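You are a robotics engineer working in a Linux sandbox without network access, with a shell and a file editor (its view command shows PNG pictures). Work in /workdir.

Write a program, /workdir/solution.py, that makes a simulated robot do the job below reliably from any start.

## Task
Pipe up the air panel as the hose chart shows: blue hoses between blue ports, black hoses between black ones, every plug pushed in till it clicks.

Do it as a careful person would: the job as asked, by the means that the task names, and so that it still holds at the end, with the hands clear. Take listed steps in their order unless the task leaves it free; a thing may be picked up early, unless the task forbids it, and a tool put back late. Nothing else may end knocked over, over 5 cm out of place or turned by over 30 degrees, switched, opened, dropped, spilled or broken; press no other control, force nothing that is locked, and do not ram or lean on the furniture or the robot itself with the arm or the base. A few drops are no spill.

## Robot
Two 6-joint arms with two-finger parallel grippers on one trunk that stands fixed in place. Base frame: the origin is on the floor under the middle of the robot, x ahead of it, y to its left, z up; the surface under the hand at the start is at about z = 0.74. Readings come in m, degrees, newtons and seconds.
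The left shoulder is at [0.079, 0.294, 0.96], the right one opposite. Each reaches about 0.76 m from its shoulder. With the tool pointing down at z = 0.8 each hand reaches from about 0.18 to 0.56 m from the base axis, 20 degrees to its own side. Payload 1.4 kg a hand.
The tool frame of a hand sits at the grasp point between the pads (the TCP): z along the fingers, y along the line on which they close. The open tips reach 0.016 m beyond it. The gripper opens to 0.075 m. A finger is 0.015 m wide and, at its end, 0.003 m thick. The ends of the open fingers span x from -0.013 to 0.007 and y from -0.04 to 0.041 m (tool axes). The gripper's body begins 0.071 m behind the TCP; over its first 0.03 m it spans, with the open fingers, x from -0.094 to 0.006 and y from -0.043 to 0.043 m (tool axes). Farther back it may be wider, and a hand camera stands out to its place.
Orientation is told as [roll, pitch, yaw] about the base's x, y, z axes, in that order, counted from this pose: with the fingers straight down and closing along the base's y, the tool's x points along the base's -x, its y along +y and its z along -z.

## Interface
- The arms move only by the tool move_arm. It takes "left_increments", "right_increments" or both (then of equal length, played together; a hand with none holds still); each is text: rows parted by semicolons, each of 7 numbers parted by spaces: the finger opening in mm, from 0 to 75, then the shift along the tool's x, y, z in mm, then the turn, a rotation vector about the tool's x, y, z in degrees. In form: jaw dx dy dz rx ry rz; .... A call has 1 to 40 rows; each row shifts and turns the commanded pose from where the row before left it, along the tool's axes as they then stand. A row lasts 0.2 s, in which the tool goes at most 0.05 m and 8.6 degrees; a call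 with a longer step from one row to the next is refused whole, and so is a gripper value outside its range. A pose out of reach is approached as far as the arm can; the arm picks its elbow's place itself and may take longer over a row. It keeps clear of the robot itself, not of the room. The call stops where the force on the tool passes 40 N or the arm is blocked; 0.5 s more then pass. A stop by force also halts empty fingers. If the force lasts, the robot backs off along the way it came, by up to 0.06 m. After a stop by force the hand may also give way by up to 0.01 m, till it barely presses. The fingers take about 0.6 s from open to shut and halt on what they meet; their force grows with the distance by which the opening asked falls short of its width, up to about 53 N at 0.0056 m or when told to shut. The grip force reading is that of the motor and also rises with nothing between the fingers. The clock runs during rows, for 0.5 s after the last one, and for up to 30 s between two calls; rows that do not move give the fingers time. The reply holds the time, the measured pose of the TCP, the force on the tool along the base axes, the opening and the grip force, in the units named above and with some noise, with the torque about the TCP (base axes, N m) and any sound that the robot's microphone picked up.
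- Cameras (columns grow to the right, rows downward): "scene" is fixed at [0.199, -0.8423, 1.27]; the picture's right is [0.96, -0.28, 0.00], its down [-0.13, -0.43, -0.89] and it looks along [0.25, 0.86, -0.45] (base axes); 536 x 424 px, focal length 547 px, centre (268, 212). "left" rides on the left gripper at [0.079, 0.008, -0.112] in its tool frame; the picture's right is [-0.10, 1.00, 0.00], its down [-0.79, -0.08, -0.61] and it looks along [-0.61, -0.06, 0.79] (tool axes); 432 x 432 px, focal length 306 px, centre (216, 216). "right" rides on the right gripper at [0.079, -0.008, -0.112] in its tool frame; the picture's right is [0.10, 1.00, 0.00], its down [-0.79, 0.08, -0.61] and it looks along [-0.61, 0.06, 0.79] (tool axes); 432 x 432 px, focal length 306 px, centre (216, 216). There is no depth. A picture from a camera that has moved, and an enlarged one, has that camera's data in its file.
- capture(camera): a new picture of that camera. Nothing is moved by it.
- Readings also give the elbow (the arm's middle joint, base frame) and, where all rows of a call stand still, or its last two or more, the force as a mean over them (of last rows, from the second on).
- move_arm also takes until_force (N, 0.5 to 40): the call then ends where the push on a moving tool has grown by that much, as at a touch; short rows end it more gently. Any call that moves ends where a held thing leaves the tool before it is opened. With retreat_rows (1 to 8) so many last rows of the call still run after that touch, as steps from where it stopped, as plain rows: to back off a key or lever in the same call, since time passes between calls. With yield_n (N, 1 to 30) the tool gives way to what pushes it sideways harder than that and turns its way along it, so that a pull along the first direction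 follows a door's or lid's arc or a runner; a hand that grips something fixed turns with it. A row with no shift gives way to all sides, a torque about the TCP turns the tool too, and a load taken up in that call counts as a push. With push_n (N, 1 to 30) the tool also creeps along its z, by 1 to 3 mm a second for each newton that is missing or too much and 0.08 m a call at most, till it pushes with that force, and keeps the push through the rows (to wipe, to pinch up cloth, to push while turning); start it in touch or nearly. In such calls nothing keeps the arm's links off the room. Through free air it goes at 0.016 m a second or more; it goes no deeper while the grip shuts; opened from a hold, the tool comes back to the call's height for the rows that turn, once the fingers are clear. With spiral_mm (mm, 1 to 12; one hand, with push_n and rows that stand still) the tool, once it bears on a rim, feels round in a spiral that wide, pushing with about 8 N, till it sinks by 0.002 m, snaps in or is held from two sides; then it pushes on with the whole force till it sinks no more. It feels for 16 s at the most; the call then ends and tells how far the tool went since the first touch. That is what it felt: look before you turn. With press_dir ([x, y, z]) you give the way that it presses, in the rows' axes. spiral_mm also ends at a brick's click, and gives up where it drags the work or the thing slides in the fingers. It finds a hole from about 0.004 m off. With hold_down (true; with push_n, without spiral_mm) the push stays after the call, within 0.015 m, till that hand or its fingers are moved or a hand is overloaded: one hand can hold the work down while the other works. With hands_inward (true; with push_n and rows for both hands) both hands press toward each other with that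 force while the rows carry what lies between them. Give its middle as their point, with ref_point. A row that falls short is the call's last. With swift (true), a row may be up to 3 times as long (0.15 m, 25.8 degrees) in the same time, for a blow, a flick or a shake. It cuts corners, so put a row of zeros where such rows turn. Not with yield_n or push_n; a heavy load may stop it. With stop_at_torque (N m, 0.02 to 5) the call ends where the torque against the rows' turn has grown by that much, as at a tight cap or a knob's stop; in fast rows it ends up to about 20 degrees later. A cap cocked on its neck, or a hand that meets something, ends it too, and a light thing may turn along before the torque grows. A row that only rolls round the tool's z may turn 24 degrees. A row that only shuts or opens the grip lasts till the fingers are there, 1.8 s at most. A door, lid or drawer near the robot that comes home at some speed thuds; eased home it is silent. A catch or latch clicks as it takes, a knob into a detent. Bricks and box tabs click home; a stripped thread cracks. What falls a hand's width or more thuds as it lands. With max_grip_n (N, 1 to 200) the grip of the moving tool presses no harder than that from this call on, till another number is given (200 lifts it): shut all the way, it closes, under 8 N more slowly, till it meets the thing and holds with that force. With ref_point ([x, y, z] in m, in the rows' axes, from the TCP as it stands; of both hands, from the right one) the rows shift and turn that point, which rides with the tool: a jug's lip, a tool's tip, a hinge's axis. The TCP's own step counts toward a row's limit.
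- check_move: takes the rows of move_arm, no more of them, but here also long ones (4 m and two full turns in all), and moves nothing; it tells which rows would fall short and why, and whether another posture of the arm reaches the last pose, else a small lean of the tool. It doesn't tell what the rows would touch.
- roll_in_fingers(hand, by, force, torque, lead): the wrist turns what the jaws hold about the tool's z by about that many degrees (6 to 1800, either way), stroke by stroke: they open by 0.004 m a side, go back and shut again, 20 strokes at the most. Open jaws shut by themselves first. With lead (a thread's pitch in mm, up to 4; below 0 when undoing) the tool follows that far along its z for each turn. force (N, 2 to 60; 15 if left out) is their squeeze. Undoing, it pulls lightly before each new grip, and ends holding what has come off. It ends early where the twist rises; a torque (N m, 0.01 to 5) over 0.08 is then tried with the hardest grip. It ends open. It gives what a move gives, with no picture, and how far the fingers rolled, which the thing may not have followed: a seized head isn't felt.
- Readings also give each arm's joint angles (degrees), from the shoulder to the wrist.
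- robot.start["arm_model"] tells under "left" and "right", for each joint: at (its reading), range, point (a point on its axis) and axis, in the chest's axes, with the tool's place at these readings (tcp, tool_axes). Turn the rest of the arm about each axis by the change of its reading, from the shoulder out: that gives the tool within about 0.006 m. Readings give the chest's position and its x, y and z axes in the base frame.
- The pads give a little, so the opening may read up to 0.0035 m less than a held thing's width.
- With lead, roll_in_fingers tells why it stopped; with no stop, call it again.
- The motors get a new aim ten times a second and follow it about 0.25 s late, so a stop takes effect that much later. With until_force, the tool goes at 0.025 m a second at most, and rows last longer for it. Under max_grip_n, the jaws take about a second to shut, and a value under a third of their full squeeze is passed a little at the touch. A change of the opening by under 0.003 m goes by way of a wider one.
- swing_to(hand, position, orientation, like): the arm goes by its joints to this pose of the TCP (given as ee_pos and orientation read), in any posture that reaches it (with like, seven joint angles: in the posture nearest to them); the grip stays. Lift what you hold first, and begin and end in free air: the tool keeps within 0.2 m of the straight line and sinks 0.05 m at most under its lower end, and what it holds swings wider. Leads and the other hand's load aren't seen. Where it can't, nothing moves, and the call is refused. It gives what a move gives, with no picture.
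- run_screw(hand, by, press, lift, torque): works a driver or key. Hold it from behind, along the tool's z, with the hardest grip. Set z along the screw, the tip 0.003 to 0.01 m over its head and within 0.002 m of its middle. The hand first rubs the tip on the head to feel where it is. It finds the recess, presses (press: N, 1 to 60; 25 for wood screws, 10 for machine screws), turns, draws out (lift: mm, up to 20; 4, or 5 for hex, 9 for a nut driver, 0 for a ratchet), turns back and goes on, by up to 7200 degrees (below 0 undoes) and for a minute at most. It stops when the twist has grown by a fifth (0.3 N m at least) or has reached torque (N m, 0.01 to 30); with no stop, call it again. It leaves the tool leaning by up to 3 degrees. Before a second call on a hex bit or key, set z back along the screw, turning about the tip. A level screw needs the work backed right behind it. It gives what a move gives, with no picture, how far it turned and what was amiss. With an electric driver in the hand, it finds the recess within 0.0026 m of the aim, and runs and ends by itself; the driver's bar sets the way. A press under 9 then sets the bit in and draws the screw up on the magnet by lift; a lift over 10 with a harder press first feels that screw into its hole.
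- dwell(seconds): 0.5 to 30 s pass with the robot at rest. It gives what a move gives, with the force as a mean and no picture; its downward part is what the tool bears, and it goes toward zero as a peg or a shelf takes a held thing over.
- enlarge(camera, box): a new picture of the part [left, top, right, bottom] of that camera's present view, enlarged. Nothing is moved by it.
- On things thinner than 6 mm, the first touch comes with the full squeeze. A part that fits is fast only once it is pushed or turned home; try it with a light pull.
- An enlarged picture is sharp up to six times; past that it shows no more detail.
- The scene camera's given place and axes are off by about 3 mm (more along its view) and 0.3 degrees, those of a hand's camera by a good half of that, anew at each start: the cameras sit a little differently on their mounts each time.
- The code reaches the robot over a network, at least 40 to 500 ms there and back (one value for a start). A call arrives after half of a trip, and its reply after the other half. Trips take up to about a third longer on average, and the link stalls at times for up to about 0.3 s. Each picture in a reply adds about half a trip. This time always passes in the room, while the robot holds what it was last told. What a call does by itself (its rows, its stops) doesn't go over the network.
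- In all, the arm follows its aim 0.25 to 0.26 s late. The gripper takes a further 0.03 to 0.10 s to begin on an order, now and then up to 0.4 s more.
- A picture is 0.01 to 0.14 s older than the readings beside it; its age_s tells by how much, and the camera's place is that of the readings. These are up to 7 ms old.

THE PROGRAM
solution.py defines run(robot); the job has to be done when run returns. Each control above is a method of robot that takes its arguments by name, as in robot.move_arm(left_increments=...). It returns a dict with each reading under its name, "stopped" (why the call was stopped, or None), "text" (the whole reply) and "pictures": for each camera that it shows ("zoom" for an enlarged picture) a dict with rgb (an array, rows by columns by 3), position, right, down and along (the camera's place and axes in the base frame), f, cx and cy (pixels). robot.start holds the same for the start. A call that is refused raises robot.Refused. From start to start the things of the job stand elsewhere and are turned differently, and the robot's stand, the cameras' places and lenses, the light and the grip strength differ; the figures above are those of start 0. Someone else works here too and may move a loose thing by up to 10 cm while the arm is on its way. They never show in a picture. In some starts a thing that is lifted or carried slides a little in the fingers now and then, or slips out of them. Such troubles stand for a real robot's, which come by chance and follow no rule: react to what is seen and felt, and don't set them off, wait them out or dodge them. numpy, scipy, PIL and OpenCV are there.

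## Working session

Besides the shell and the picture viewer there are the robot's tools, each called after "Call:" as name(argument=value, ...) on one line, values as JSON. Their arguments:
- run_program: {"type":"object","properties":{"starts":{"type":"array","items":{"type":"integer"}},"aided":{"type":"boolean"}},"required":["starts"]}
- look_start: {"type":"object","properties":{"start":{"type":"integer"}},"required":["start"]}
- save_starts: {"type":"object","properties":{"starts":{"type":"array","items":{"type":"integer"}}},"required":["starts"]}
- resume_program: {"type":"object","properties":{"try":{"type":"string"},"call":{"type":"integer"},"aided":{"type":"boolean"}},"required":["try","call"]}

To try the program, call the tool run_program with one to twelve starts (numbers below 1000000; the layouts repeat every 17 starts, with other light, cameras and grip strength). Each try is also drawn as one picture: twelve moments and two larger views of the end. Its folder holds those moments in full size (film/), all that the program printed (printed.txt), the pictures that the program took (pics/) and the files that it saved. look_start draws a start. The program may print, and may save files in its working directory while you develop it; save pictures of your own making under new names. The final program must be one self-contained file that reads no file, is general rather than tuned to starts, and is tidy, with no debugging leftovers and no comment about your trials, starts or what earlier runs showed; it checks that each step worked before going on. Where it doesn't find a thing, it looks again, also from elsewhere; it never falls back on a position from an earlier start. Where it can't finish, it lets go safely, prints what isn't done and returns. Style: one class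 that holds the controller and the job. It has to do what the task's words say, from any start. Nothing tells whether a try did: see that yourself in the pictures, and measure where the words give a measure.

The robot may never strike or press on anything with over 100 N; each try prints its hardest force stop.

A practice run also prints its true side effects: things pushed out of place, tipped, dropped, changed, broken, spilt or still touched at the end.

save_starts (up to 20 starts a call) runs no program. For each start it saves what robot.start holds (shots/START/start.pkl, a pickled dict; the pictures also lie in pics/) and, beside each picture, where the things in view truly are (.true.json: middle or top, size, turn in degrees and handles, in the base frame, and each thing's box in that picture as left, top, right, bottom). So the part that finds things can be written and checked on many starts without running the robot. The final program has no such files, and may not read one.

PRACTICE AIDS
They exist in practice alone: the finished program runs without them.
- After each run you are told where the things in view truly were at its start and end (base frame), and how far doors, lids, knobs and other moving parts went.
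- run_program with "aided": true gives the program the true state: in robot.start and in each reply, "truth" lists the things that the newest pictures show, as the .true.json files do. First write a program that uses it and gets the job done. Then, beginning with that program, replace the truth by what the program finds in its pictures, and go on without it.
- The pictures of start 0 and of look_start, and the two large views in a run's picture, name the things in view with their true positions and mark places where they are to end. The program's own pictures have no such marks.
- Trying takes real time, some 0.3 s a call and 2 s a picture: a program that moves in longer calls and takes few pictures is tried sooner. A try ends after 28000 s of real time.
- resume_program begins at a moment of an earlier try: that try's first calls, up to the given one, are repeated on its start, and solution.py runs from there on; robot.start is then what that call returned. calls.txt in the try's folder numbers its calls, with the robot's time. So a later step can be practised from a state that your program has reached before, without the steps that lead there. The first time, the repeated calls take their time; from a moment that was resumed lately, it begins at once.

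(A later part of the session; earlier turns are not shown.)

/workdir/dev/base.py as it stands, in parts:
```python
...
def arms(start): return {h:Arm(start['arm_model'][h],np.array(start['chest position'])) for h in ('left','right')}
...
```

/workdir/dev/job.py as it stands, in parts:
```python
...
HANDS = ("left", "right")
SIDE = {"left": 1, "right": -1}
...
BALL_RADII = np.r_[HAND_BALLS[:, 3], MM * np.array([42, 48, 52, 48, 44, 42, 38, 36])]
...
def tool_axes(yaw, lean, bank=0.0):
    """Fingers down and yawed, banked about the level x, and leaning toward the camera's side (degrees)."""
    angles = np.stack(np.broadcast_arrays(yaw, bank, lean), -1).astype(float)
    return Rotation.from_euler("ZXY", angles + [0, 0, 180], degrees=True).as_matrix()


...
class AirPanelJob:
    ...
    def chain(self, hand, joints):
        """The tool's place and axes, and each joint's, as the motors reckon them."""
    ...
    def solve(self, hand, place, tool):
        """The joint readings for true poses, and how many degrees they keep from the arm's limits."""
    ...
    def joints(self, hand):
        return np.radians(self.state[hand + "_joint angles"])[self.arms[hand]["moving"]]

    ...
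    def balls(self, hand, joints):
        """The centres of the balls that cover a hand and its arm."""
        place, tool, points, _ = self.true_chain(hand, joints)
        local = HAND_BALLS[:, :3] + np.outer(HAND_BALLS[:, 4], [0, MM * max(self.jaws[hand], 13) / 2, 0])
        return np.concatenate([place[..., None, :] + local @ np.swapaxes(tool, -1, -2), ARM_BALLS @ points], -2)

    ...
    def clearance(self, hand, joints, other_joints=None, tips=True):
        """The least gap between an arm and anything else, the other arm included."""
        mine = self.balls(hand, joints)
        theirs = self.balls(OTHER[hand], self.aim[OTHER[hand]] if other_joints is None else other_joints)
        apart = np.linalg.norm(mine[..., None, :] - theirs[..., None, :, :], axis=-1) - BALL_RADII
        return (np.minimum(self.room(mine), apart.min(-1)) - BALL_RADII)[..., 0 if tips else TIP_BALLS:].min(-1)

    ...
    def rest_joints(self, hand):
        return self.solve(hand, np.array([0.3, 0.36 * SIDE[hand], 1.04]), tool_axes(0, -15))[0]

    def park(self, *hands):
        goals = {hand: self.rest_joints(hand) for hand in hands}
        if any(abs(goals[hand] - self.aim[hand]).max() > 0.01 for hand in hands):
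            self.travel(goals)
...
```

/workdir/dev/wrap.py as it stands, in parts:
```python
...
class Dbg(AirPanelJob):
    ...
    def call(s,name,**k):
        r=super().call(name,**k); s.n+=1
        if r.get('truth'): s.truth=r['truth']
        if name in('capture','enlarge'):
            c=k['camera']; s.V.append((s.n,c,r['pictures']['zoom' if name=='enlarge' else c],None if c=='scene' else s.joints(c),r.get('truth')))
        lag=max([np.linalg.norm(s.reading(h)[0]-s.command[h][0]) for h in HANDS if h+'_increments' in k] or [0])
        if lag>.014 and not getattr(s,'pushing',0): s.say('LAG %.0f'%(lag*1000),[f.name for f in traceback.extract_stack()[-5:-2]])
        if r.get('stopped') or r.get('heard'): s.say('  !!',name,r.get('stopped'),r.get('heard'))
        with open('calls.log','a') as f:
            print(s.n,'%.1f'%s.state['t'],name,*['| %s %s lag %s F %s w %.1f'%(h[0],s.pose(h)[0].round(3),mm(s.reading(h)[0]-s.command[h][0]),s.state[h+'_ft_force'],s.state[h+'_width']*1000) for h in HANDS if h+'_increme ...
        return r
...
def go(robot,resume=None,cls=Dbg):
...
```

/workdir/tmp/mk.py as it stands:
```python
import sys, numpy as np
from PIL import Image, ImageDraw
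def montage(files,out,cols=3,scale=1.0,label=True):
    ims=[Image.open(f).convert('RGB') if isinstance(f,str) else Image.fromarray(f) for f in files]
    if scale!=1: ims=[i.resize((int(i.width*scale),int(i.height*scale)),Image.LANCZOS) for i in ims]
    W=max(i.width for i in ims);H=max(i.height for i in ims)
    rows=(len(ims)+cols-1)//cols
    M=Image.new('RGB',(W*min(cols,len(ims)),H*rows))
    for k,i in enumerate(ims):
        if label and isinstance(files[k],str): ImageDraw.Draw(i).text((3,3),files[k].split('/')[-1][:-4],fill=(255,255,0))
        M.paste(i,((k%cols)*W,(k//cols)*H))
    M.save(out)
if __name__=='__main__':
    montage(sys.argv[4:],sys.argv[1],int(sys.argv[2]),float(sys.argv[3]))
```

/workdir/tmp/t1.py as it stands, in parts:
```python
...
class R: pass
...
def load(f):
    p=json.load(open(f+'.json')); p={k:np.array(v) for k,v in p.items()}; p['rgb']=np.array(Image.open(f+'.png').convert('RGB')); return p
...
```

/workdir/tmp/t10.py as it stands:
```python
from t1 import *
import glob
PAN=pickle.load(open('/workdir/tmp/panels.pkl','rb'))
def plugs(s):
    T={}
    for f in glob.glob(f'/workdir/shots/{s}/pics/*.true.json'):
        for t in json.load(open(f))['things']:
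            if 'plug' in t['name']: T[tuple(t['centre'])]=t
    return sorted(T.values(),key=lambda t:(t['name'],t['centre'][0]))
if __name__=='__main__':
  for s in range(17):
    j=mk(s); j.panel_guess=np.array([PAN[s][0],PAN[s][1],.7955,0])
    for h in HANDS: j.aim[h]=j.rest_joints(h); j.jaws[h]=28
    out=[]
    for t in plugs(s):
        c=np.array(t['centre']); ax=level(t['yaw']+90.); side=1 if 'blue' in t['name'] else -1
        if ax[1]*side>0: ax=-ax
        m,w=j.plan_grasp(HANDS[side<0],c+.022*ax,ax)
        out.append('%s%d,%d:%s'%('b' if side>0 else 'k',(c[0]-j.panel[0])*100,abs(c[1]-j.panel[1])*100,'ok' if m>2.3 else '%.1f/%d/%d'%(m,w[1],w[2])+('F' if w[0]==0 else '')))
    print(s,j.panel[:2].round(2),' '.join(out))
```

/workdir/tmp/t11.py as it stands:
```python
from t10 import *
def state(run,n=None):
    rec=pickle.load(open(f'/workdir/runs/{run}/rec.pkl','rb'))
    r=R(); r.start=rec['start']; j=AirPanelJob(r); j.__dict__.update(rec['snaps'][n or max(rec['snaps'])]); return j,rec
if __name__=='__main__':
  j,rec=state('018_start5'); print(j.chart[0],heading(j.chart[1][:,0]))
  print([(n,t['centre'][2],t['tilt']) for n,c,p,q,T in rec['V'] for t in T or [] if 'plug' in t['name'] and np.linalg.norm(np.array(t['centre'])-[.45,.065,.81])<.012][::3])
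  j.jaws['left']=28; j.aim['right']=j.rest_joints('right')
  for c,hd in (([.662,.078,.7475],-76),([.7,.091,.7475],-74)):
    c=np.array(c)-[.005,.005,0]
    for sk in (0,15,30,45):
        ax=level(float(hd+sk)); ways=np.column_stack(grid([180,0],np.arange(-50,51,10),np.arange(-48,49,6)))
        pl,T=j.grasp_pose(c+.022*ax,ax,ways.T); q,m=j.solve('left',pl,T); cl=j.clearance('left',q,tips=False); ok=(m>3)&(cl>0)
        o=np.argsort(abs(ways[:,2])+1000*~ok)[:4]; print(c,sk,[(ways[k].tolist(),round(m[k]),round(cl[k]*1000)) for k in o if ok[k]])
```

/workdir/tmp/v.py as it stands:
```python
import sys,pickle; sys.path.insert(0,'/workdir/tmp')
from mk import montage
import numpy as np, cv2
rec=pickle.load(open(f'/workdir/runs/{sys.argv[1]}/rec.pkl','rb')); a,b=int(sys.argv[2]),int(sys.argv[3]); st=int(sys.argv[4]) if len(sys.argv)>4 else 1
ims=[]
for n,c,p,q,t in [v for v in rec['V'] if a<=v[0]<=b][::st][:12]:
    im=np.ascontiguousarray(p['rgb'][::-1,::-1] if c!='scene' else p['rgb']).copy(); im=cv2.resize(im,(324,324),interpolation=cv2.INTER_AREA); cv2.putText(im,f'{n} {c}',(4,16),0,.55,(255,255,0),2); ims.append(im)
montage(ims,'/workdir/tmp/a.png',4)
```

```bash
cd /workdir; cat > tmp/sum.sh <<'E'
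#!/bin/bash
# short summary of the latest batch (or of the given run number)
n=${1:-$(ls /workdir/runs | tail -1 | cut -c1-3)}
for d in /workdir/runs/${n}_*; do echo "== $(basename $d) $(grep END $d/log.txt | cut -c1-90)"
 grep "^[A-Z]* b[a-z]*:\|^[A-Za-z.]*Error\|Refused\|LOOSE\|pushed.*False\|laid\|NOTE" $d/log.txt | cut -c1-110 | uniq -c | sed 's/^ *1 /  /'
 grep "!!" $d/log.txt | grep -v "None snap$" | sed 's/the force on the tool passed its limit//; s/(the readings.*)//' | cut -c1-110
 grep LAG $d/log.txt | awk '{printf "%s:%s ",$1,$4} END{if(NR)print ""}' | cut -c1-200
done
E
for s in 109 110 111 112 113 114 115; do :; done; tmp/sum.sh 020 | sed -n '/start108/,$p'; grep "^ *19[1-4] " runs/020_start103/calls.txt | cut -c1-300; grep "^19[0-4] " runs/020_start103/calls.log | cut -c1-200
```

```text
== 020_start108 #378 t840 END seated [0, 1, 3, 8, 9, 11]
  FEED black: the move was stopped in row 4 (right hand): the force on the tool passed its limit at 46 N (the re
  EJECT blue: the right hand holds no plug (opening 23.7 mm)
  EJECT blue: the hanging plug was lost from sight
  EJECT blue: a pose is out of reach
  #326 t683  pushed left False calls 9 gap [ 0.5 -0.7  7.3] 
  EJECT blue: the plug doesn't click into VALVE 2 blue
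      2 EJECT blue: the hanging plug was lost from sight
#38 t70   !! move_arm stopped in row 4 (right hand):  at 46 N ; the commanded pose is now the measured one Non
#283 t584   !! move_arm None thud
#38:22 #53:17 #54:19 #218:71 #219:66 #236:57 #238:54 #240:45 #241:45 #242:45 #244:43 #245:43 #246:41 #247:40 #248:48 #250:47 #251:40 #252:35 #274:29 #279:23 #280:65 #282:46 #284:23 #293:19 #308:17 #30
== 020_start109 #431 t845 END seated [0, 1, 2, 3, 4, 5, 6, 7, 8, 9, 10, 11]
  #148 t288  pushed right False calls 9 gap [0.2 0.6 7. ] 
#253:16 #313:15 #314:17 #331:27 #430:18 #431:296 
== 020_start110 #449 t1024 END seated [0, 1, 2, 3, 4, 5, 6, 7, 8, 9, 10, 11]
#244:17 
== 020_start111 #489 t928 END seated [0, 1, 2, 3, 4, 5, 6, 7, 8, 9, 10, 11]
  #238 t441  pushed left False calls 9 gap [ 0.5 -1.6  8.2] 
== 020_start112 #506 t1041 END seated [0, 1, 2, 3, 4, 5, 6, 7, 8, 9, 10, 11]
  EJECT blue: the left hand holds no plug (opening 23.4 mm)
  EJECT blue: the move was stopped in row 9 (left hand): the held thing left the tool; the commanded pose is now
  EJECT blue: the left hand holds no plug (opening 0.1 mm)
#267 t536   !! move_arm stopped in row 9 (left hand): the held thing left the tool; the commanded pose is now 
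#244:14 #267:150 #322:30 #323:31 #357:22 #360:17 #361:15 #505:26 #506:23 
== 020_start113 #492 t999 END seated [0, 1, 2, 3, 4, 5, 6, 7, 8, 9, 10, 11]
  EJECT blue: the move was stopped in row 39 (right hand): the force on the tool passed its limit at 40 N (the r
  #249 t537 LOOSE 0 [0.396, 0.069, 1.127] 15
  #270 t573  pushed left False calls 9 gap [-1.  -0.2  7.1] 
  STOPPER black: the move was stopped in row 1 (right hand): the force on the tool passed its limit at 40 N (the
  #405 t831  pushed right False calls 9 gap [1.9 0.9 6.6] 
#249 t537   !! move_arm stopped in row 39 (right hand):  at 40 N ; the commanded pose is now the measured one 
#321 t660   !! move_arm stopped in row 1 (right hand):  at 40 N ; the commanded pose is now the measured one N
#249:35 #251:17 #253:19 #254:17 #255:16 #257:16 #258:15 #260:17 #272:17 #273:19 #275:17 #276:18 #277:14 #279:14 #280:17 #288:15 #289:24 #290:19 #343:20 #344:20 #348:15 #491:27 #492:345 
== 020_start114 #560 t1019 END seated [0, 1, 2, 3, 7, 8, 9, 10, 11]
  #220 t422  pushed left False calls 9 gap [1.3 0.4 7.7] 
  STOPPER black: the move was stopped in row 5 (right hand): the force on the tool passed its limit at 48 N (the
  STOPPER black: the move was stopped in row 4 (right hand): the force on the tool passed its limit at 42 N (the
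  #428 t814  pushed right False calls 9 gap [0.9 0.7 6.5] 
  #451 t844  pushed right False calls 9 gap [-1.1 -1.2  5.8] 
  #469 t869  pushed right False calls 9 gap [ 0.5 -0.4  7.8] 
  #488 t896  pushed right False calls 9 gap [-0.6 -0.1  6.3] 
  STOPPER black: the plug doesn't click into VALVE 3 black
  #510 t932  pushed right False calls 9 gap [-0.6  0.8  7.4] 
  #531 t961  pushed right False calls 9 gap [ 0.2 -0.3  7.6] 
  STOPPER black: the plug doesn't click into VALVE 3 black
  #540 t981  laid [ 0.444 -0.27   0.781]
  #540 t981 LOOSE 7 [0.575, 0.032, 0.808] 11
  STOPPER black: a pose is out of reach
  STOPPER black: the plug isn't where it was
#328 t627   !! move_arm stopped in row 5 (right hand):  at 48 N ; the commanded pose is now the measured one N
#407 t778   !! move_arm stopped in row 4 (right hand):  at 42 N ; the commanded pose is now the measured one N
#41:17 #42:21 #173:20 #174:20 #326:14 #327:19 #328:33 #347:14 #348:15 #535:20 #536:25 #537:25 #538:34 #539:29 
== 020_start115 #442 t986 END seated [0, 1, 2, 3, 4, 5, 6, 7, 8, 9, 10, 11]
  FEED blue: the move was stopped in row 8 (left hand): the held thing left the tool; the commanded pose is now 
  FEED blue: the left hand holds no plug (opening 0.0 mm)
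#110 t234   !! move_arm stopped in row 8 (left hand): the held thing left the tool; the commanded pose is now 
#39:20 #40:20 #110:121 #115:15 #224:24 #225:23 #338:32 #441:28 #442:29 
191 400.0 s capture
192 404.4 s move_arm
193 404.7 s enlarge
194 406.4 s move_arm
190 399.6 dwell 
191 399.6 capture 
192 404.4 move_arm | l [ 0.4   -0.301  1.082] lag [129.1  55.7 209.2] F [-3.6, 10.3, -1.4] w 60.5 
193 404.4 enlarge 
194 406.4 move_arm | l [ 0.402 -0.299  1.083] lag [ 112.7 -658.9   34.2] F [-3.2, 10.6, -1.4] w 60.5 
```

```bash
cd /workdir; python3 - <<'E'
p='dev/wrap.py'; s=open(p).read()
s=s.replace("""[f.name for f in traceback.extract_stack()[-5:-2]])""","""[f.name for f in traceback.extract_stack()[-5:-2]],*[(h,'aim',np.degrees(s.aim[h]).round(),'is',np.degrees(s.joints(h)).round()) for h in HANDS if h+'_increments' in k])""")
s=s.replace("""        if r.get('stopped') or r.get('heard')""","""        if name=='move_arm':
            T=[l for l in r['text'].split('\\n') if l and not l.split(':')[0] in r]
            if T: print(s.n,T,file=open('text.log','a'))
        if r.get('stopped') or r.get('heard')""")
open(p,'w').write(s)
E
grep STEP runs/020_start103/log.txt | sed -n 7,10p;  grep STEP runs/020_start109/log.txt | tail -2; sed -n '/#18[0-9] /,/#194 /p' runs/020_start103/log.txt | cut -c1-160 | tail; python3 - <<'E'
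import sys; sys.path.insert(0,'/workdir/tmp')
from t11 import *
j,rec=state('020_start103'); print(np.degrees(j.arms['left']['range']).T, np.degrees(j.arms['right']['range']).T)
E
cat > solution.py <<'E'
import sys; sys.path.insert(0,'/workdir/dev')
import wrap
def run(robot): wrap.go(robot,('020_start103',185))
E
```

```text
#169 t343 STEP (3, 11) held [] seated [0, 1, 8, 9]
#181 t362 STEP (3, 11) held ['right'] seated [0, 1, 8, 9]
#194 t406 STEP (3, 11) held ['right'] seated [0, 1, 8, 9]
#207 t432 STEP (3, 11) held ['right'] seated [0, 1, 8, 9]
#378 t743 STEP (4, 6) held ['left'] seated [0, 1, 2, 3, 5, 7, 8, 9, 10, 11]
#392 t786 STEP (4, 6) held ['left', 'right'] seated [0, 1, 2, 3, 5, 7, 8, 9, 10, 11]
#181 t362   held right True tip [17.9 -0.4 29.8] ang 38.3 side -0.5 out 25.1 off 2.8 c [ 0.297 -0.239  0.779] err [-3.1  1.1  0.3] tilt 90/89
#181 t362 STEP (3, 11) held ['right'] seated [0, 1, 8, 9]
#181 t362  meeting [ 0.38  -0.298  0.901] holder [ 0.405 -0.349  1.256] yaw 0 bend 86
#187 t388   hanging c [ 0.319 -0.423  0.889] ax [ 0.18  0.03 -0.98] moved [ -57.1 -124.    -7.9]
#191 t400   hanging c [ 0.311 -0.405  0.883] ax [ 0.64  0.09 -0.76] moved [ -55.4 -104.4   -8.7]
#192 t404 LAG 252 ['step', 'take_hanging', 'travel']
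#193 t404   hanging None moved None
EJECT black: the hanging plug was lost from sight
#194 t406 LAG 669 ['back_off', 'park', 'travel']
[[-148.  -88.    2.  -88.    2. -118.]
 [ 173.  118.  175.   88.  178.  118.]] [[-148.  -88.    2.  -88.    2. -118.]
 [ 173.  118.  175.   88.  178.  118.]]
```

```bash
cd /workdir; sed -i 's/,185)/,181)/' solution.py; python3 tmp/v.py 020_start103 181 204
```

```text
(no output)
```

View /workdir/tmp/a.png

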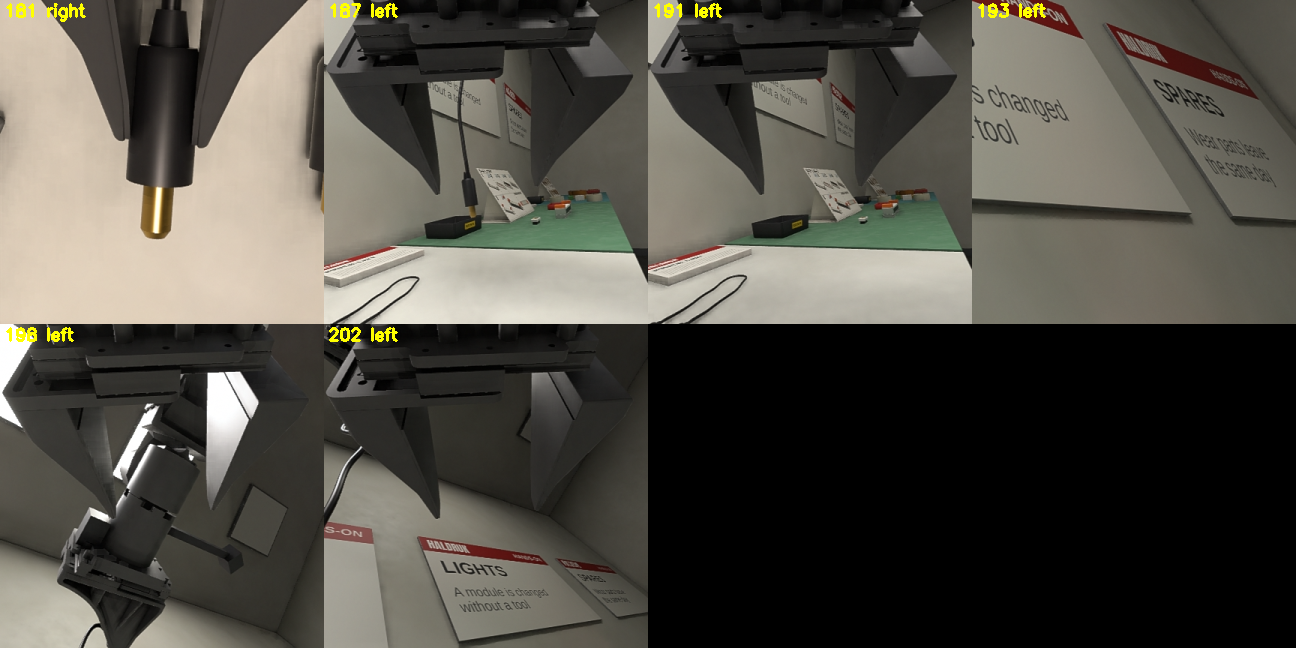

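Call:
resume_program(try="020_start103", call=181, aided=true)

```text
start 103: the program ran to its end; ended at 956 s after 291 calls; force stops 0; side effects: none; picture: runs/021_start103/film.png
truly, at the start (base frame, m): blue air hose middle [0.308, 0.235, 0.743]; blue hose plug middle [0.274, 0.129, 0.746], turned 168.0 degrees; blue hose plug middle [0.313, 0.124, 0.746], turned 170.0 degrees; black air hose middle [0.32, -0.349, 0.743]; black hose plug middle [0.263, -0.253, 0.746], turned 22.0 degrees; black hose plug middle [0.301, -0.239, 0.746], turned 24.0 degrees; blue air hose middle [0.42, 0.265, 0.743]; blue hose plug middle [0.424, 0.154, 0.746], turned -173.0 degrees; blue hose plug middle [0.463, 0.163, 0.746], turned -170.0 degrees; black air hose middle [0.408, -0.375, 0.743]; black hose plug middle [0.411, -0.264, 0.746], turned -10.0 degrees; black hose plug middle [0.45, -0.273, 0.746], turned -8.0 degrees; blue air hose middle [0.563, 0.25, 0.743]; blue hose plug middle [0.515, 0.15, 0.746], turned 160.0 degrees; blue hose plug middle [0.554, 0.14, 0.746], turned 163.0 degrees; black air hose middle [0.603, -0.372, 0.743]
truly, at the end (base frame, m): blue air hose middle [0.463, -0.023, 0.906]; blue hose plug middle [0.4, 0.015, 0.807], turned 134.0 degrees; blue hose plug middle [0.48, -0.07, 0.807], turned 163.0 degrees; black air hose middle [0.466, -0.103, 0.896]; black hose plug middle [0.4, -0.087, 0.808], turned -21.0 degrees; black hose plug middle [0.525, -0.175, 0.807], turned 48.0 degrees; blue air hose middle [0.409, -0.14, 0.826]; blue hose plug middle [0.48, -0.175, 0.807], turned -135.0 degrees; blue hose plug middle [0.4, -0.053, 0.807], turned 180.0 degrees; black air hose middle [0.456, -0.039, 0.906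]; black hose plug middle [0.4, -0.019, 0.807], turned -28.0 degrees; black hose plug middle [0.525, -0.07, 0.807], turned 47.0 degrees; blue air hose middle [0.464, -0.066, 0.9]; blue hose plug middle [0.48, 0.035, 0.807], turned 140.0 degrees; blue hose plug middle [0.4, -0.121, 0.807], turned 171.0 degrees; black air hose middle [0.495, -0.068, 0.886]
```

```bash
cd /workdir; tmp/sum.sh 021; grep LAG runs/021_start103/log.txt | cut -c1-260; cut -d' ' -f2- runs/021_start103/text.log | cut -c1-260| sed 's/[0-9.]\+/N/g' | sort | uniq -c | sort -rn | head; cat > solution.py <<'E'
import sys; sys.path.insert(0,'/workdir/dev')
import wrap
def run(robot): wrap.go(robot,('020_start109',392))
E
```

```text
== 021_start103 #472 t956 END seated [0, 1, 2, 3, 4, 5, 6, 7, 8, 9, 10, 11]
  #378 t779  pushed right False calls 9 gap [ 0.3  1.2 11.9] 
#280:18 #281:15 #471:26 #472:304 
#280 t588 LAG 18 ['seat', 'let_go', 'glide'] ('left', 'aim', array([ 67.,  26., 107.,  24., 138.,  57.]), 'is', array([ 66.,  28., 107.,  20., 137.,  55.]))
#281 t595 LAG 15 ['seat', 'park', 'travel'] ('left', 'aim', array([-13.,  -5.,  94.,  79.,  87., -13.]), 'is', array([-13.,  -4.,  95.,  76.,  87., -12.]))
#471 t955 LAG 26 ['seat', 'let_go', 'glide'] ('right', 'aim', array([ 51., -11., 161., -20., 126.,  26.]), 'is', array([ 47.,  -3., 160., -30., 122.,  22.]))
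#472 t956 LAG 304 ['seat', 'park', 'travel'] ('right', 'aim', array([-16.,  -8.,  98.,  75.,  84., -18.]), 'is', array([ 48.,  -5., 159., -27., 123.,  22.]))cut: runs/021_start103/text.log: No such file or directory
```

Call:
resume_program(try="020_start109", call=392, aided=true)

```text
start 109: the program ran to its end; ended at 846 s after 40 calls; force stops 0; side effects: none; picture: runs/022_start109/film.png
truly, at the start (base frame, m): blue air hose middle [0.288, 0.288, 0.744]; blue hose plug middle [0.33, 0.186, 0.746], turned -147.0 degrees; blue hose plug middle [0.363, 0.207, 0.746], turned -147.0 degrees; black air hose middle [0.34, -0.331, 0.743]; black hose plug middle [0.276, -0.241, 0.746], turned 28.0 degrees; black hose plug middle [0.312, -0.224, 0.746], turned -161.0 degrees; blue air hose middle [0.341, 0.24, 0.743]; blue hose plug middle [0.384, 0.138, 0.746], turned -152.0 degrees; blue hose plug middle [0.417, 0.16, 0.746], turned -150.0 degrees; black air hose middle [0.423, -0.378, 0.743]; black hose plug middle [0.42, -0.266, 0.746], turned 161.0 degrees; black hose plug middle [0.46, -0.274, 0.746], turned -9.0 degrees; blue air hose middle [0.532, 0.267, 0.743]; blue hose plug middle [0.497, 0.162, 0.746], turned 167.0 degrees; blue hose plug middle [0.537, 0.157, 0.746], turned 170.0 degrees; black air hose middle [0.604, -0.401, 0.743]
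truly, at the end (base frame, m): blue air hose middle [0.41, -0.14, 0.822]; blue hose plug middle [0.48, -0.175, 0.807], turned -154.0 degrees; blue hose plug middle [0.4, -0.053, 0.807], turned 154.0 degrees; black air hose middle [0.493, -0.097, 0.892]; black hose plug middle [0.525, -0.175, 0.807], turned 42.0 degrees; black hose plug middle [0.4, -0.087, 0.807], turned 43.0 degrees; blue air hose middle [0.452, -0.049, 0.907]; blue hose plug middle [0.48, 0.035, 0.807], turned 131.0 degrees; blue hose plug middle [0.399, -0.121, 0.808], turned 140.0 degrees; black air hose middle [0.458, -0.036, 0.908]; black hose plug middle [0.4, -0.019, 0.807], turned -24.0 degrees; black hose plug middle [0.525, -0.07, 0.807], turned 61.0 degrees; blue air hose middle [0.473, -0.022, 0.896]; blue hose plug middle [0.4, 0.015, 0.807], turned 130.0 degrees; blue hose plug middle [0.479, -0.07, 0.807], turned 156.0 degrees; black air hose middle [0.483, -0.048, 0.892]
```

```bash
cd /workdir; grep LAG runs/022_start109/log.txt | cut -c1-260; tail -4 runs/022_start109/calls.log | cut -c1-200; ls runs/022_start109; python3 - <<'E'
import sys; sys.path.insert(0,'/workdir/tmp')
from t11 import *
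j,rec=state('020_start109'); print(rec['start']['text'][:300]); print(list(rec['start'].keys()))
E
```

```text
#431 t845 LAG 24 ['seat', 'let_go', 'glide'] ('right', 'aim', array([ 52., -10., 162., -23., 129.,  28.]), 'is', array([ 48.,  -2., 160., -31., 126.,  25.]))
#432 t846 LAG 299 ['seat', 'park', 'travel'] ('right', 'aim', array([-14.,  -8.,  98.,  77.,  87., -13.]), 'is', array([ 48.,  -2., 160., -30., 126.,  25.]))
429 839.9 capture 
430 842.5 move_arm | r [ 0.399 -0.125  0.817] lag [-2.5 -1.9  0.5] F [-0.4, 0.9, 0.3] w 28.6 
431 844.6 move_arm | r [ 0.334 -0.131  0.852] lag [ 21.   5. -11.] F [3.8, 1.8, -2.8] w 28.6 
432 845.9 move_arm | r [ 0.333 -0.131  0.853] lag [  31.6  232.1 -186.3] F [3.3, 3.2, -3.1] w 28.6 
calls.log
calls.txt
film
film.png
log.txt
pics
printed.txt
rec.pkl
solution.py
t: 0.0
left_ee_pos: [0.3081, 0.129, 0.9784]
left_orientation: [-0.7, 0.0, -0.5]
left_ft_force: [-0.7, 0.2, -0.3]
left_torque: [-0.03, -0.03, 0.02]
left_width: 0.075
left_grip_force: 0.0
left_joint angles: [30.2, 14.2, 0.0, 88.9, 76.5, 89.4, 29.7]
left_elbow: [0.1358, 0.2553, 1.2167]
right_ee_pos: [0
['stopped', 'text', 't', 'left_ee_pos', 'left_orientation', 'left_ft_force', 'left_torque', 'left_width', 'left_grip_force', 'left_joint angles', 'left_elbow', 'right_ee_pos', 'right_orientation', 'right_ft_force', 'right_torque', 'right_width', 'right_grip_force', 'right_joint angles', 'right_elbow', 'chest position', 'chest axes', 'truth', 'pictures', 'arm_model']
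```

```bash
cd /workdir; python3 - <<'E'
p='dev/wrap.py'; s=open(p).read()
a=s.index("        if name=='move_arm':\n            T="); b=s.index("        if r.get('stopped') or r.get('heard')")
s=s[:a]+"""        if name=='move_arm':
            E={k:str(v)[:400] for k,v in r.items() if k not in s.robot.start and k!='heard'}
            if E: print(s.n,E,file=open('text.log','a'))
            if lag>.02: print(s.n,r['text'],file=open('full.log','a'))
"""+s[b:]
open(p,'w').write(s)
E
```

```text
(no output)
```

Call:
resume_program(try="020_start109", call=392)

```text
start 109: the program ran to its end; ended at 845 s after 36 calls; force stops 0; side effects: none; picture: runs/023_start109/film.png
truly, at the start (base frame, m): blue air hose middle [0.288, 0.288, 0.744]; blue hose plug middle [0.33, 0.186, 0.746], turned -147.0 degrees; blue hose plug middle [0.363, 0.207, 0.746], turned -147.0 degrees; black air hose middle [0.34, -0.331, 0.743]; black hose plug middle [0.276, -0.241, 0.746], turned 28.0 degrees; black hose plug middle [0.312, -0.224, 0.746], turned -161.0 degrees; blue air hose middle [0.341, 0.24, 0.743]; blue hose plug middle [0.384, 0.138, 0.746], turned -152.0 degrees; blue hose plug middle [0.417, 0.16, 0.746], turned -150.0 degrees; black air hose middle [0.423, -0.378, 0.743]; black hose plug middle [0.42, -0.266, 0.746], turned 161.0 degrees; black hose plug middle [0.46, -0.274, 0.746], turned -9.0 degrees; blue air hose middle [0.532, 0.267, 0.743]; blue hose plug middle [0.497, 0.162, 0.746], turned 167.0 degrees; blue hose plug middle [0.537, 0.157, 0.746], turned 170.0 degrees; black air hose middle [0.604, -0.401, 0.743]
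truly, at the end (base frame, m): blue air hose middle [0.41, -0.14, 0.822]; blue hose plug middle [0.48, -0.175, 0.807], turned -154.0 degrees; blue hose plug middle [0.4, -0.053, 0.807], turned 154.0 degrees; black air hose middle [0.493, -0.097, 0.892]; black hose plug middle [0.525, -0.175, 0.807], turned 42.0 degrees; black hose plug middle [0.4, -0.087, 0.807], turned 43.0 degrees; blue air hose middle [0.45, -0.056, 0.906]; blue hose plug middle [0.48, 0.035, 0.807], turned 131.0 degrees; blue hose plug middle [0.4, -0.121, 0.807], turned 141.0 degrees; black air hose middle [0.455, -0.04, 0.906]; black hose plug middle [0.4, -0.019, 0.807], turned -24.0 degrees; black hose plug middle [0.525, -0.07, 0.807], turned 61.0 degrees; blue air hose middle [0.474, -0.022, 0.896]; blue hose plug middle [0.4, 0.015, 0.807], turned 130.0 degrees; blue hose plug middle [0.479, -0.07, 0.807], turned 156.0 degrees; black air hose middle [0.483, -0.048, 0.892]
```

```bash
cd /workdir; cut -c1-500 runs/023_start109/text.log | tail -5;  grep -v "^left_\|^right_\|^chest" runs/023_start109/full.log | cut -c1-600
```

```text
423 {"right joints allow a turn about the tool's z of": '[100.0, -140.0]'}
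424 {"right joints allow a turn about the tool's z of": '[100.0, -140.0]'}
426 {'left_mean force': '[0.89, -0.05, -0.31]', 'right_mean force': '[-1.1, 0.04, -0.21]', "right joints allow a turn about the tool's z of": '[100.0, -140.0]'}
427 {'right hand out of reach, approached as far as the arm can': "row 8 (row 8: the arm would meet the robot's body; short by 0.009 m and 0.0 degrees)", "right joints allow a turn about the tool's z of": '[90.0, -150.0]'}
428 {'right hand out of reach, approached as far as the arm can': "row 1 (row 1: the arm would meet the robot's body; short by 0.015 m and 2.0 degrees)", "right joints allow a turn about the tool's z of": '[0.0, -150.0]'}
404 t: 809.1
left joints allow a turn about the tool's z of: [100.0, -130.0]
405 t: 810.8
left joints allow a turn about the tool's z of: [100.0, -130.0]
heard: snap
422 t: 834.6
right joints allow a turn about the tool's z of: [100.0, -140.0]
423 t: 836.5
right joints allow a turn about the tool's z of: [100.0, -140.0]
heard: snap
427 t: 843.7
right hand out of reach, approached as far as the arm can: row 8 (row 8: the arm would meet the robot's body; short by 0.009 m and 0.0 degrees)
right joints allow a turn about the tool's z of: [90.0, -150.0]
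428 t: 845.0
right hand out of reach, approached as far as the arm can: row 1 (row 1: the arm would meet the robot's body; short by 0.015 m and 2.0 degrees)
right joints allow a turn about the tool's z of: [0.0, -150.0]
```

```bash
cd /workdir; cat > solution.py <<'E'
import sys; sys.path.insert(0,'/workdir/dev')
from job import *
import pickle
def run(robot):
    j=AirPanelJob(robot); rng=np.random.RandomState(0); out=[]
    j.panel_guess[:2]=[.45,0]
    j.park(*HANDS)
    for hand in HANDS:
      n=0
      while n<220:
        p=np.array([rng.uniform(.22,.45),SIDE[hand]*rng.uniform(-.1,.4),rng.uniform(.78,1.1)]); T=tool_axes(SIDE[hand]*rng.uniform(-110,30),rng.uniform(-75,-20))
        if n%4==0: T=tool_axes(SIDE[hand]*rng.uniform(30,130),rng.uniform(0,45)); p[2]=rng.uniform(.75,.95)
        q,m=j.solve(hand,p,T)
        if m<2 or (np.degrees(q[2])<138 and n%4): continue
        keep=(dict(j.aim),dict(j.command))
        rows=j.rows(hand,np.linspace(j.aim[hand],q,13)[1:]); j.aim,j.command=keep
        try: r=robot.check_move(**{hand+'_increments':rows})
        except robot.Refused as e: print('ref',e); continue
        out.append((hand,np.linspace(j.aim[hand],q,13)[1:],r['text'])); n+=1
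    pickle.dump((out,robot.start),open('chk.pkl','wb'))
E
```

```text
(no output)
```

Call:
run_program(starts=[0], aided=true)

```text
start 0: the program ran to its end; ended at 66 s after 441 calls; force stops 0; side effects: none; picture: runs/024_start0/film.png
truly, at the start (base frame, m): blue air hose middle [0.416, 0.358, 0.744]; blue hose plug middle [0.385, 0.253, 0.746], turned -6.0 degrees; blue hose plug middle [0.423, 0.247, 0.746], turned -3.0 degrees; black air hose middle [0.295, -0.293, 0.742]; black hose plug middle [0.316, -0.184, 0.746], turned -22.0 degrees; black hose plug middle [0.353, -0.199, 0.746], turned -22.0 degrees; blue air hose middle [0.448, 0.381, 0.744]; blue hose plug middle [0.467, 0.271, 0.747], turned 9.0 degrees; blue hose plug middle [0.505, 0.285, 0.746], turned 22.0 degrees; black air hose middle [0.466, -0.337, 0.743]; black hose plug middle [0.46, -0.226, 0.746], turned -6.0 degrees; black hose plug middle [0.5, -0.231, 0.746], turned -4.0 degrees; blue air hose middle [0.669, 0.364, 0.743]; blue hose plug middle [0.592, 0.285, 0.746], turned 142.0 degrees; blue hose plug middle [0.625, 0.263, 0.746], turned 144.0 degrees; black air hose middle [0.634, -0.32, 0.743]
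truly, at the end (base frame, m): blue air hose middle [0.416, 0.358, 0.744]; blue hose plug middle [0.385, 0.253, 0.746], turned -6.0 degrees; blue hose plug middle [0.423, 0.247, 0.746], turned -3.0 degrees; black air hose middle [0.295, -0.293, 0.742]; black hose plug middle [0.316, -0.184, 0.746], turned -22.0 degrees; black hose plug middle [0.353, -0.199, 0.746], turned -22.0 degrees; blue air hose middle [0.448, 0.381, 0.744]; blue hose plug middle [0.467, 0.271, 0.747], turned 9.0 degrees; blue hose plug middle [0.505, 0.285, 0.746], turned 22.0 degrees; black air hose middle [0.466, -0.337, 0.743]; black hose plug middle [0.46, -0.226, 0.746], turned -6.0 degrees; black hose plug middle [0.5, -0.231, 0.746], turned -4.0 degrees; blue air hose middle [0.669, 0.364, 0.743]; blue hose plug middle [0.592, 0.285, 0.746], turned 142.0 degrees; blue hose plug middle [0.625, 0.263, 0.746], turned 144.0 degrees; black air hose middle [0.634, -0.32, 0.743]
```

```bash
cd /workdir; python3 - <<'E'
import pickle,re,collections
out,st=pickle.load(open('runs/024_start0/chk.pkl','rb'))
C=collections.Counter(re.sub(r'[-0-9.]+','N',t)[:150] for h,q,t in out)
for k,v in C.most_common(6): print(v,repr(k))
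print([t for h,q,t in out if 'body' in t][0])
E
```

```text
389 'every row is in reach'
13 "right hand would fall short: row N (row N: the arm would meet the robot's body; short by N m and N degrees; no clear posture reaches the last pose fro"
10 "right hand would fall short: row N, N (row N: the arm would meet the robot's body; short by N m and N degrees; no clear posture reaches the last pose "
9 "left hand would fall short: row N (row N: the arm would meet the robot's body; short by N m and N degrees; no clear posture reaches the last pose from"
6 "left hand would fall short: row N, N (row N: the arm would meet the robot's body; short by N m and N degrees; no clear posture reaches the last pose f"
4 "right hand would fall short: row N, N, N (row N: the arm would meet the robot's body; short by N m and N degrees; no clear posture reaches the last po"
left hand would fall short: row 10, 11, 12 (row 10: the arm would meet the robot's body; short by 0.02 m and 3.0 degrees; no clear posture reaches the last pose from here; it does with the tool turned by [10.0, 28.0, 0.0] degrees about the base axes)
```

```bash
cd /workdir/tmp; cat > t23.py <<'E'
from t1 import *
import re
out,st=pickle.load(open('/workdir/runs/024_start0/chk.pkl','rb')); r=R(); r.start=st; j=AirPanelJob(r)
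Q=[];Y=[];F=[]
for h,q,t in out:
    m=re.search(r'\(row (\d+)',t); k=int(m.group(1))-1 if m else 12
    for i in range(min(k+1,12)):
        P=j.chain(h,q[i])[2]; Q.append(np.degrees(q[i])*[SIDE[h],1,1,1,1,1]); Y.append(i==k); F.append(np.r_[P[3],P[4],P[5]]*np.tile([1,SIDE[h],1],3))
Q=np.array(Q);Y=np.array(Y);F=np.array(F)
print(j.arms['left']['points'].round(3))
np.set_printoptions(precision=0)
print(Q[Y][np.argsort(Q[Y][:,2])][::2,:5].tolist().__repr__().replace('  ',' ')[:0]); 
for q in Q[Y][np.argsort(Q[Y][:,2])][::3]: print(q[:5].round(),end=' ')
print('\nfree max J3',np.sort(Q[~Y][:,2])[-20:])
np.set_printoptions(precision=3)
foot=j.arms['left']['points'][0]
for k in range(3):
    d=np.linalg.norm((F[:,3*k:3*k+3]-foot)[:,:2],axis=1); print(k,'bad',np.percentile(d[Y],[0,50,90,100]),'free',np.percentile(d[~Y],[0,.5,1,5]))
E
python3 t23.py
```

```text
[[0.06  0.3   0.919]
 [0.079 0.294 0.96 ]
 [0.142 0.275 1.216]
 [0.383 0.201 1.219]
 [0.422 0.19  1.145]
 [0.384 0.201 1.11 ]]

[-66.  28. 135. -38. 119.] [-67.   4. 139.   4. 152.] [ 33. -57. 141.  51. 134.] [-39. -34. 144.  41.  97.] [  5. -66. 146.  42. 120.] [-62.   2. 146.  24. 140.] [-15. -54. 147.  36. 101.] [-68.  10. 148. -43. 112.] [-58.  -7. 150.  23. 142.] [ 62.  -6. 151.  12. 144.] [-56.   1. 154. -28.  95.] [-58. -19. 156.  21. 153.] [ 50.   8. 158. -25.  89.] [-10. -11. 160.   2.  73.] [ 50. -26. 163.  10. 134.] [-16. -13. 166.  -4. 107.] [ 16.  -3. 169.   2.  44.] 
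free max J3 [165. 165. 166. 166. 166. 166. 166. 167. 167. 167. 168. 168. 169. 170. 171. 171. 171. 172. 172. 173.]
0 bad [0.011 0.148 0.234 0.271] free [0.001 0.056 0.075 0.132]
1 bad [0.095 0.221 0.3   0.355] free [0.084 0.138 0.154 0.206]
2 bad [0.102 0.201 0.298 0.357] free [0.101 0.132 0.152 0.194]
```

```bash
cd /workdir/tmp; cat > t23.py <<'E'
from t1 import *
import re
out,st=pickle.load(open('/workdir/runs/024_start0/chk.pkl','rb')); r=R(); r.start=st; j=AirPanelJob(r)
j.panel_guess[:3]=[2,0,0]; 
for h in HANDS: j.aim[h]=None
j.panel_guess=np.array([2,0,.3,0])
for h in HANDS: j.aim[h]=j.rest_joints(h)
D=[]
for h,q,t in out:
    m=re.search(r'\(row (\d+)',t); k=int(m.group(1))-1 if m else 12
    q=q[:k+1]; B=j.balls(h,q); P=j.chain(h,q)[2]; c=j.clearance(h,q)
    def seg(a,b):
        d=b-a; u=np.clip(np.sum((B-a[:,None])*d[:,None],-1)/np.sum(d*d,-1)[:,None],0,1); return np.linalg.norm(B-a[:,None]-u[...,None]*d[:,None],axis=-1)-BALL_RADII
    sel=np.r_[0:20,25:28]
    col=seg(P[:,0]-[0,0,.1],P[:,1]); upper=seg(P[:,1],P[:,2])
    for i in range(len(q)): D.append((i==k,c[i],col[i,sel].min(),sel[col[i,sel].argmin()],upper[i,sel].min(),sel[upper[i,sel].argmin()],*np.degrees(q[i,:5])*[SIDE[h],1,1,1,1]))
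D=np.array(D); Y=D[:,0]>0; np.set_printoptions(precision=0)
S=[0,1000,1000,1,1000,1,1,1,1,1,1]
for d in D[Y&(D[:,1]>0)]: print((d*S)[1:].round())
print('free',[np.percentile(D[~Y&(D[:,1]>0),k],[0,.2,1,3])*1000 for k in (2,4)], (D[Y,1]<=0).sum())
E
python3 t23.py
```

```text
[128.  31.  19.  31.  19.   5. -66. 146.  42. 120.]
[ 78.  34.  18.  34.  18. -17. -50. 147.  42.  60.]
[  2.  89.  25.  82.  25. -18. -18. 164. -11.  89.]
[ 92.  51.  19.  51.  19.  45. -49. 143.  45. 139.]
[113.  34.  19.  34.  19.  -6. -54. 148.  36. 107.]
[  1.  94.  18.  99.  25. -10. -11. 160.   2.  73.]
[  1.  95.  25.  86.  25.  50. -26. 163.  10. 134.]
[113.  41.  19.  41.  19.  33. -57. 141.  51. 134.]
[  1. 161.  19. 169.  25.  46.   8. 137.  31. 137.]
[103.  34.  19.  34.  19.  38. -59. 143.  50. 135.]
[  6. 126.  25. 113.  25.  72. -12. 156. -15. 153.]
[  4. 154.  11. 139.  25.  49.  -4. 148.  23. 130.]
[ 11.  31.  18.  71.  18. -31. -25. 166.  11.  93.]
[  1. 189.   6. 172.  25. -54.  12. 136.  29. 120.]
[ 90.  37.  19.  37.  19.   3. -37. 151.  32.  85.]
[  1. 196.  25. 164.  25. -67.   4. 139.   4. 152.]
[115.  26.  19.  26.  19.   6. -48. 146.  42.  84.]
[  6. 171.  25. 147.  25. -69.   3. 145. -23. 101.]
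[ 71.  41.  18.  41.  18. -39. -34. 144.  41.  97.]
[120.  38.  19.  38.  19. -15. -54. 147.  36. 101.]
[  4.  58.  18.  87.  25.   9. -14. 163.   5.  99.]
[109.  48.  18.  48.  18. -37. -52. 149.  30. 107.]
[  7.  89.  18. 109.  25. -43.  -5. 157.   9. 102.]
[  2.  89.  19.  96.  25.  -3. -10. 161.  -6.  86.]
free [array([37., 47., 63., 85.]), array([40., 49., 64., 82.])] 27
```

```bash
cd /workdir; cat > tmp/lg.sh <<'E'
#!/bin/bash
# lg.sh run a b [calls]: log lines between two call numbers
f=$(ls -d /workdir/runs/$1*| head -1)
if [ -n "$4" ]; then awk -v a=$2 -v b=$3 '$1>=a && $1<=b && $3=="move_arm"' $f/calls.log | sed 's/move_arm //; s/  */ /g' | cut -c1-170
else awk -v a=$2 -v b=$3 -F'[# ]' '/^#/{n=$2} n>=a && n<=b' $f/log.txt | sed 's/array//g; s/  */ /g' | cut -c1-150; fi
E
chmod +x tmp/lg.sh; tmp/lg.sh 020_start108 28 40; tmp/lg.sh 020_start108 35 38 c; echo; tmp/lg.sh 020_start112 228 272; python3 - <<'E'
import sys,pickle; sys.path.insert(0,'/workdir/tmp')
open('/workdir/tmp/w.py','w').write('''import sys,pickle,glob; sys.path.insert(0,'/workdir/tmp')
from mk import montage
import numpy as np, cv2
ims=[]; A=sys.argv[1:]
while A:
    run,a,b=A[:3]; A=A[3:]; rec=pickle.load(open(glob.glob(f'/workdir/runs/{run}*')[0]+'/rec.pkl','rb'))
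    for n,c,p,q,t in [v for v in rec['V'] if int(a)<=v[0]<=int(b)]:
        im=np.ascontiguousarray(p['rgb'][::-1,::-1] if c!='scene' else p['rgb']).copy(); im=cv2.resize(im,(300,300),interpolation=cv2.INTER_AREA); cv2.putText(im,f'{run[-3:]} {n} {c[0]}',(4,16),0,.55,(255,255,0),2); ims.append(im)
montage(ims[:16],'/workdir/tmp/a.png',4)
''')
E
python3 tmp/w.py 020_start108 29 36 020_start112 232 270
```

```text
#28 t54 chart [(4, 6), (0, 8), (2, 10), (5, 7), (1, 9), (3, 11)] panel [ 0.3394 -0.0208 0.7961 0.0043] [12, 8, 10, 8, 10, 10, 8, 10, 10, 9, 10]
#28 t54 STEP (1, 9) held [] seated []
#30 t59 survey right [180 38 0] c [ 0.333 -0.228 0.747] err [-11.9 -1.6 1.1] tilt 90/90 head 72
#38 t70 LAG 22 ['step', 'pick', 'glide']
#38 t70 !! move_arm stopped in row 4 (right hand): the force on the tool passed its limit at 46 N (the readings are from after the stop); the commande
FEED black: the move was stopped in row 4 (right hand): the force on the tool passed its limit at 46 N (the readings are from after the stop); the com
35 66.2 | r [ 0.33 -0.238 0.763] lag [-1.1 3.6 3.8] F [-2.5, 0.0, 12.4] w 27.7 
36 67.3 | r [ 0.329 -0.237 0.762] lag [-0.6 6.5 8.5] F [-3.1, -3.9, 21.3] w 27.5 
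37 68.4 | r [ 0.329 -0.238 0.762] lag [-1. 7.6 10.1] F [-5.0, -3.6, 18.2] w 27.8 
38 70.4 | r [ 0.329 -0.237 0.763] lag [-2.6 8.5 19.8] F [-4.9, -2.7, 22.1] w 29.5 

#229 t462 pushed right True calls 6 gap [-0. 0.5 6.7] true miss (ahead,left) [-0.3 1.1] tilt 1
#232 t472 STEP (2, 10) held [] seated [0, 1, 3, 8, 9, 11]
#236 t479 survey left [180 38 0] c [0.418 0.251 0.748] err [-2. 3.9 2.1] tilt 90/90 head -92
#244 t492 LAG 14 ['pick', 'reach', 'glide']
#247 t500 grip left c [0.417 0.254 0.747] err [4.6 6.8 1.3] tilt 90/91 w 0.0234
EJECT blue: the left hand holds no plug (opening 23.4 mm)
#251 t510 STEP (2, 10) held [] seated [0, 1, 3, 8, 9, 11]
#255 t518 survey left [204 31 -8] c [0.607 0.218 0.748] err [-2.1 5.3 2.1] tilt 90/90 head -108
#264 t531 grip left c [0.608 0.218 0.746] err [-5.3 9.4 -1.3] tilt 90/92 w 0.0117
#266 t533 held left True tip [23.9 -1.2 26.7] ang 30.4 side -0.7 out 28.1 off 0.6 c [0.609 0.213 0.78 ] err [-0.5 4.5 1.4] tilt 92/91
#266 t533 STEP (2, 10) held ['left'] seated [0, 1, 3, 8, 9, 11]
#266 t533 meeting [0.359 0.263 0.902] holder [0.363 0.315 1.263] yaw 15 bend 80
#267 t536 LAG 150 ['take_hanging', 'lift_hose', 'travel']
#267 t536 !! move_arm stopped in row 9 (left hand): the held thing left the tool; the commanded pose is now the measured one thud
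EJECT blue: the move was stopped in row 9 (left hand): the held thing left the tool; the commanded pose is now the measured one
#267 t536 STEP (2, 10) held ['left'] seated [0, 1, 3, 8, 9, 11]
EJECT blue: the left hand holds no plug (opening 0.1 mm)
#270 t543 STEP (2, 10) held [] seated [0, 1, 3, 8, 9, 11]
```

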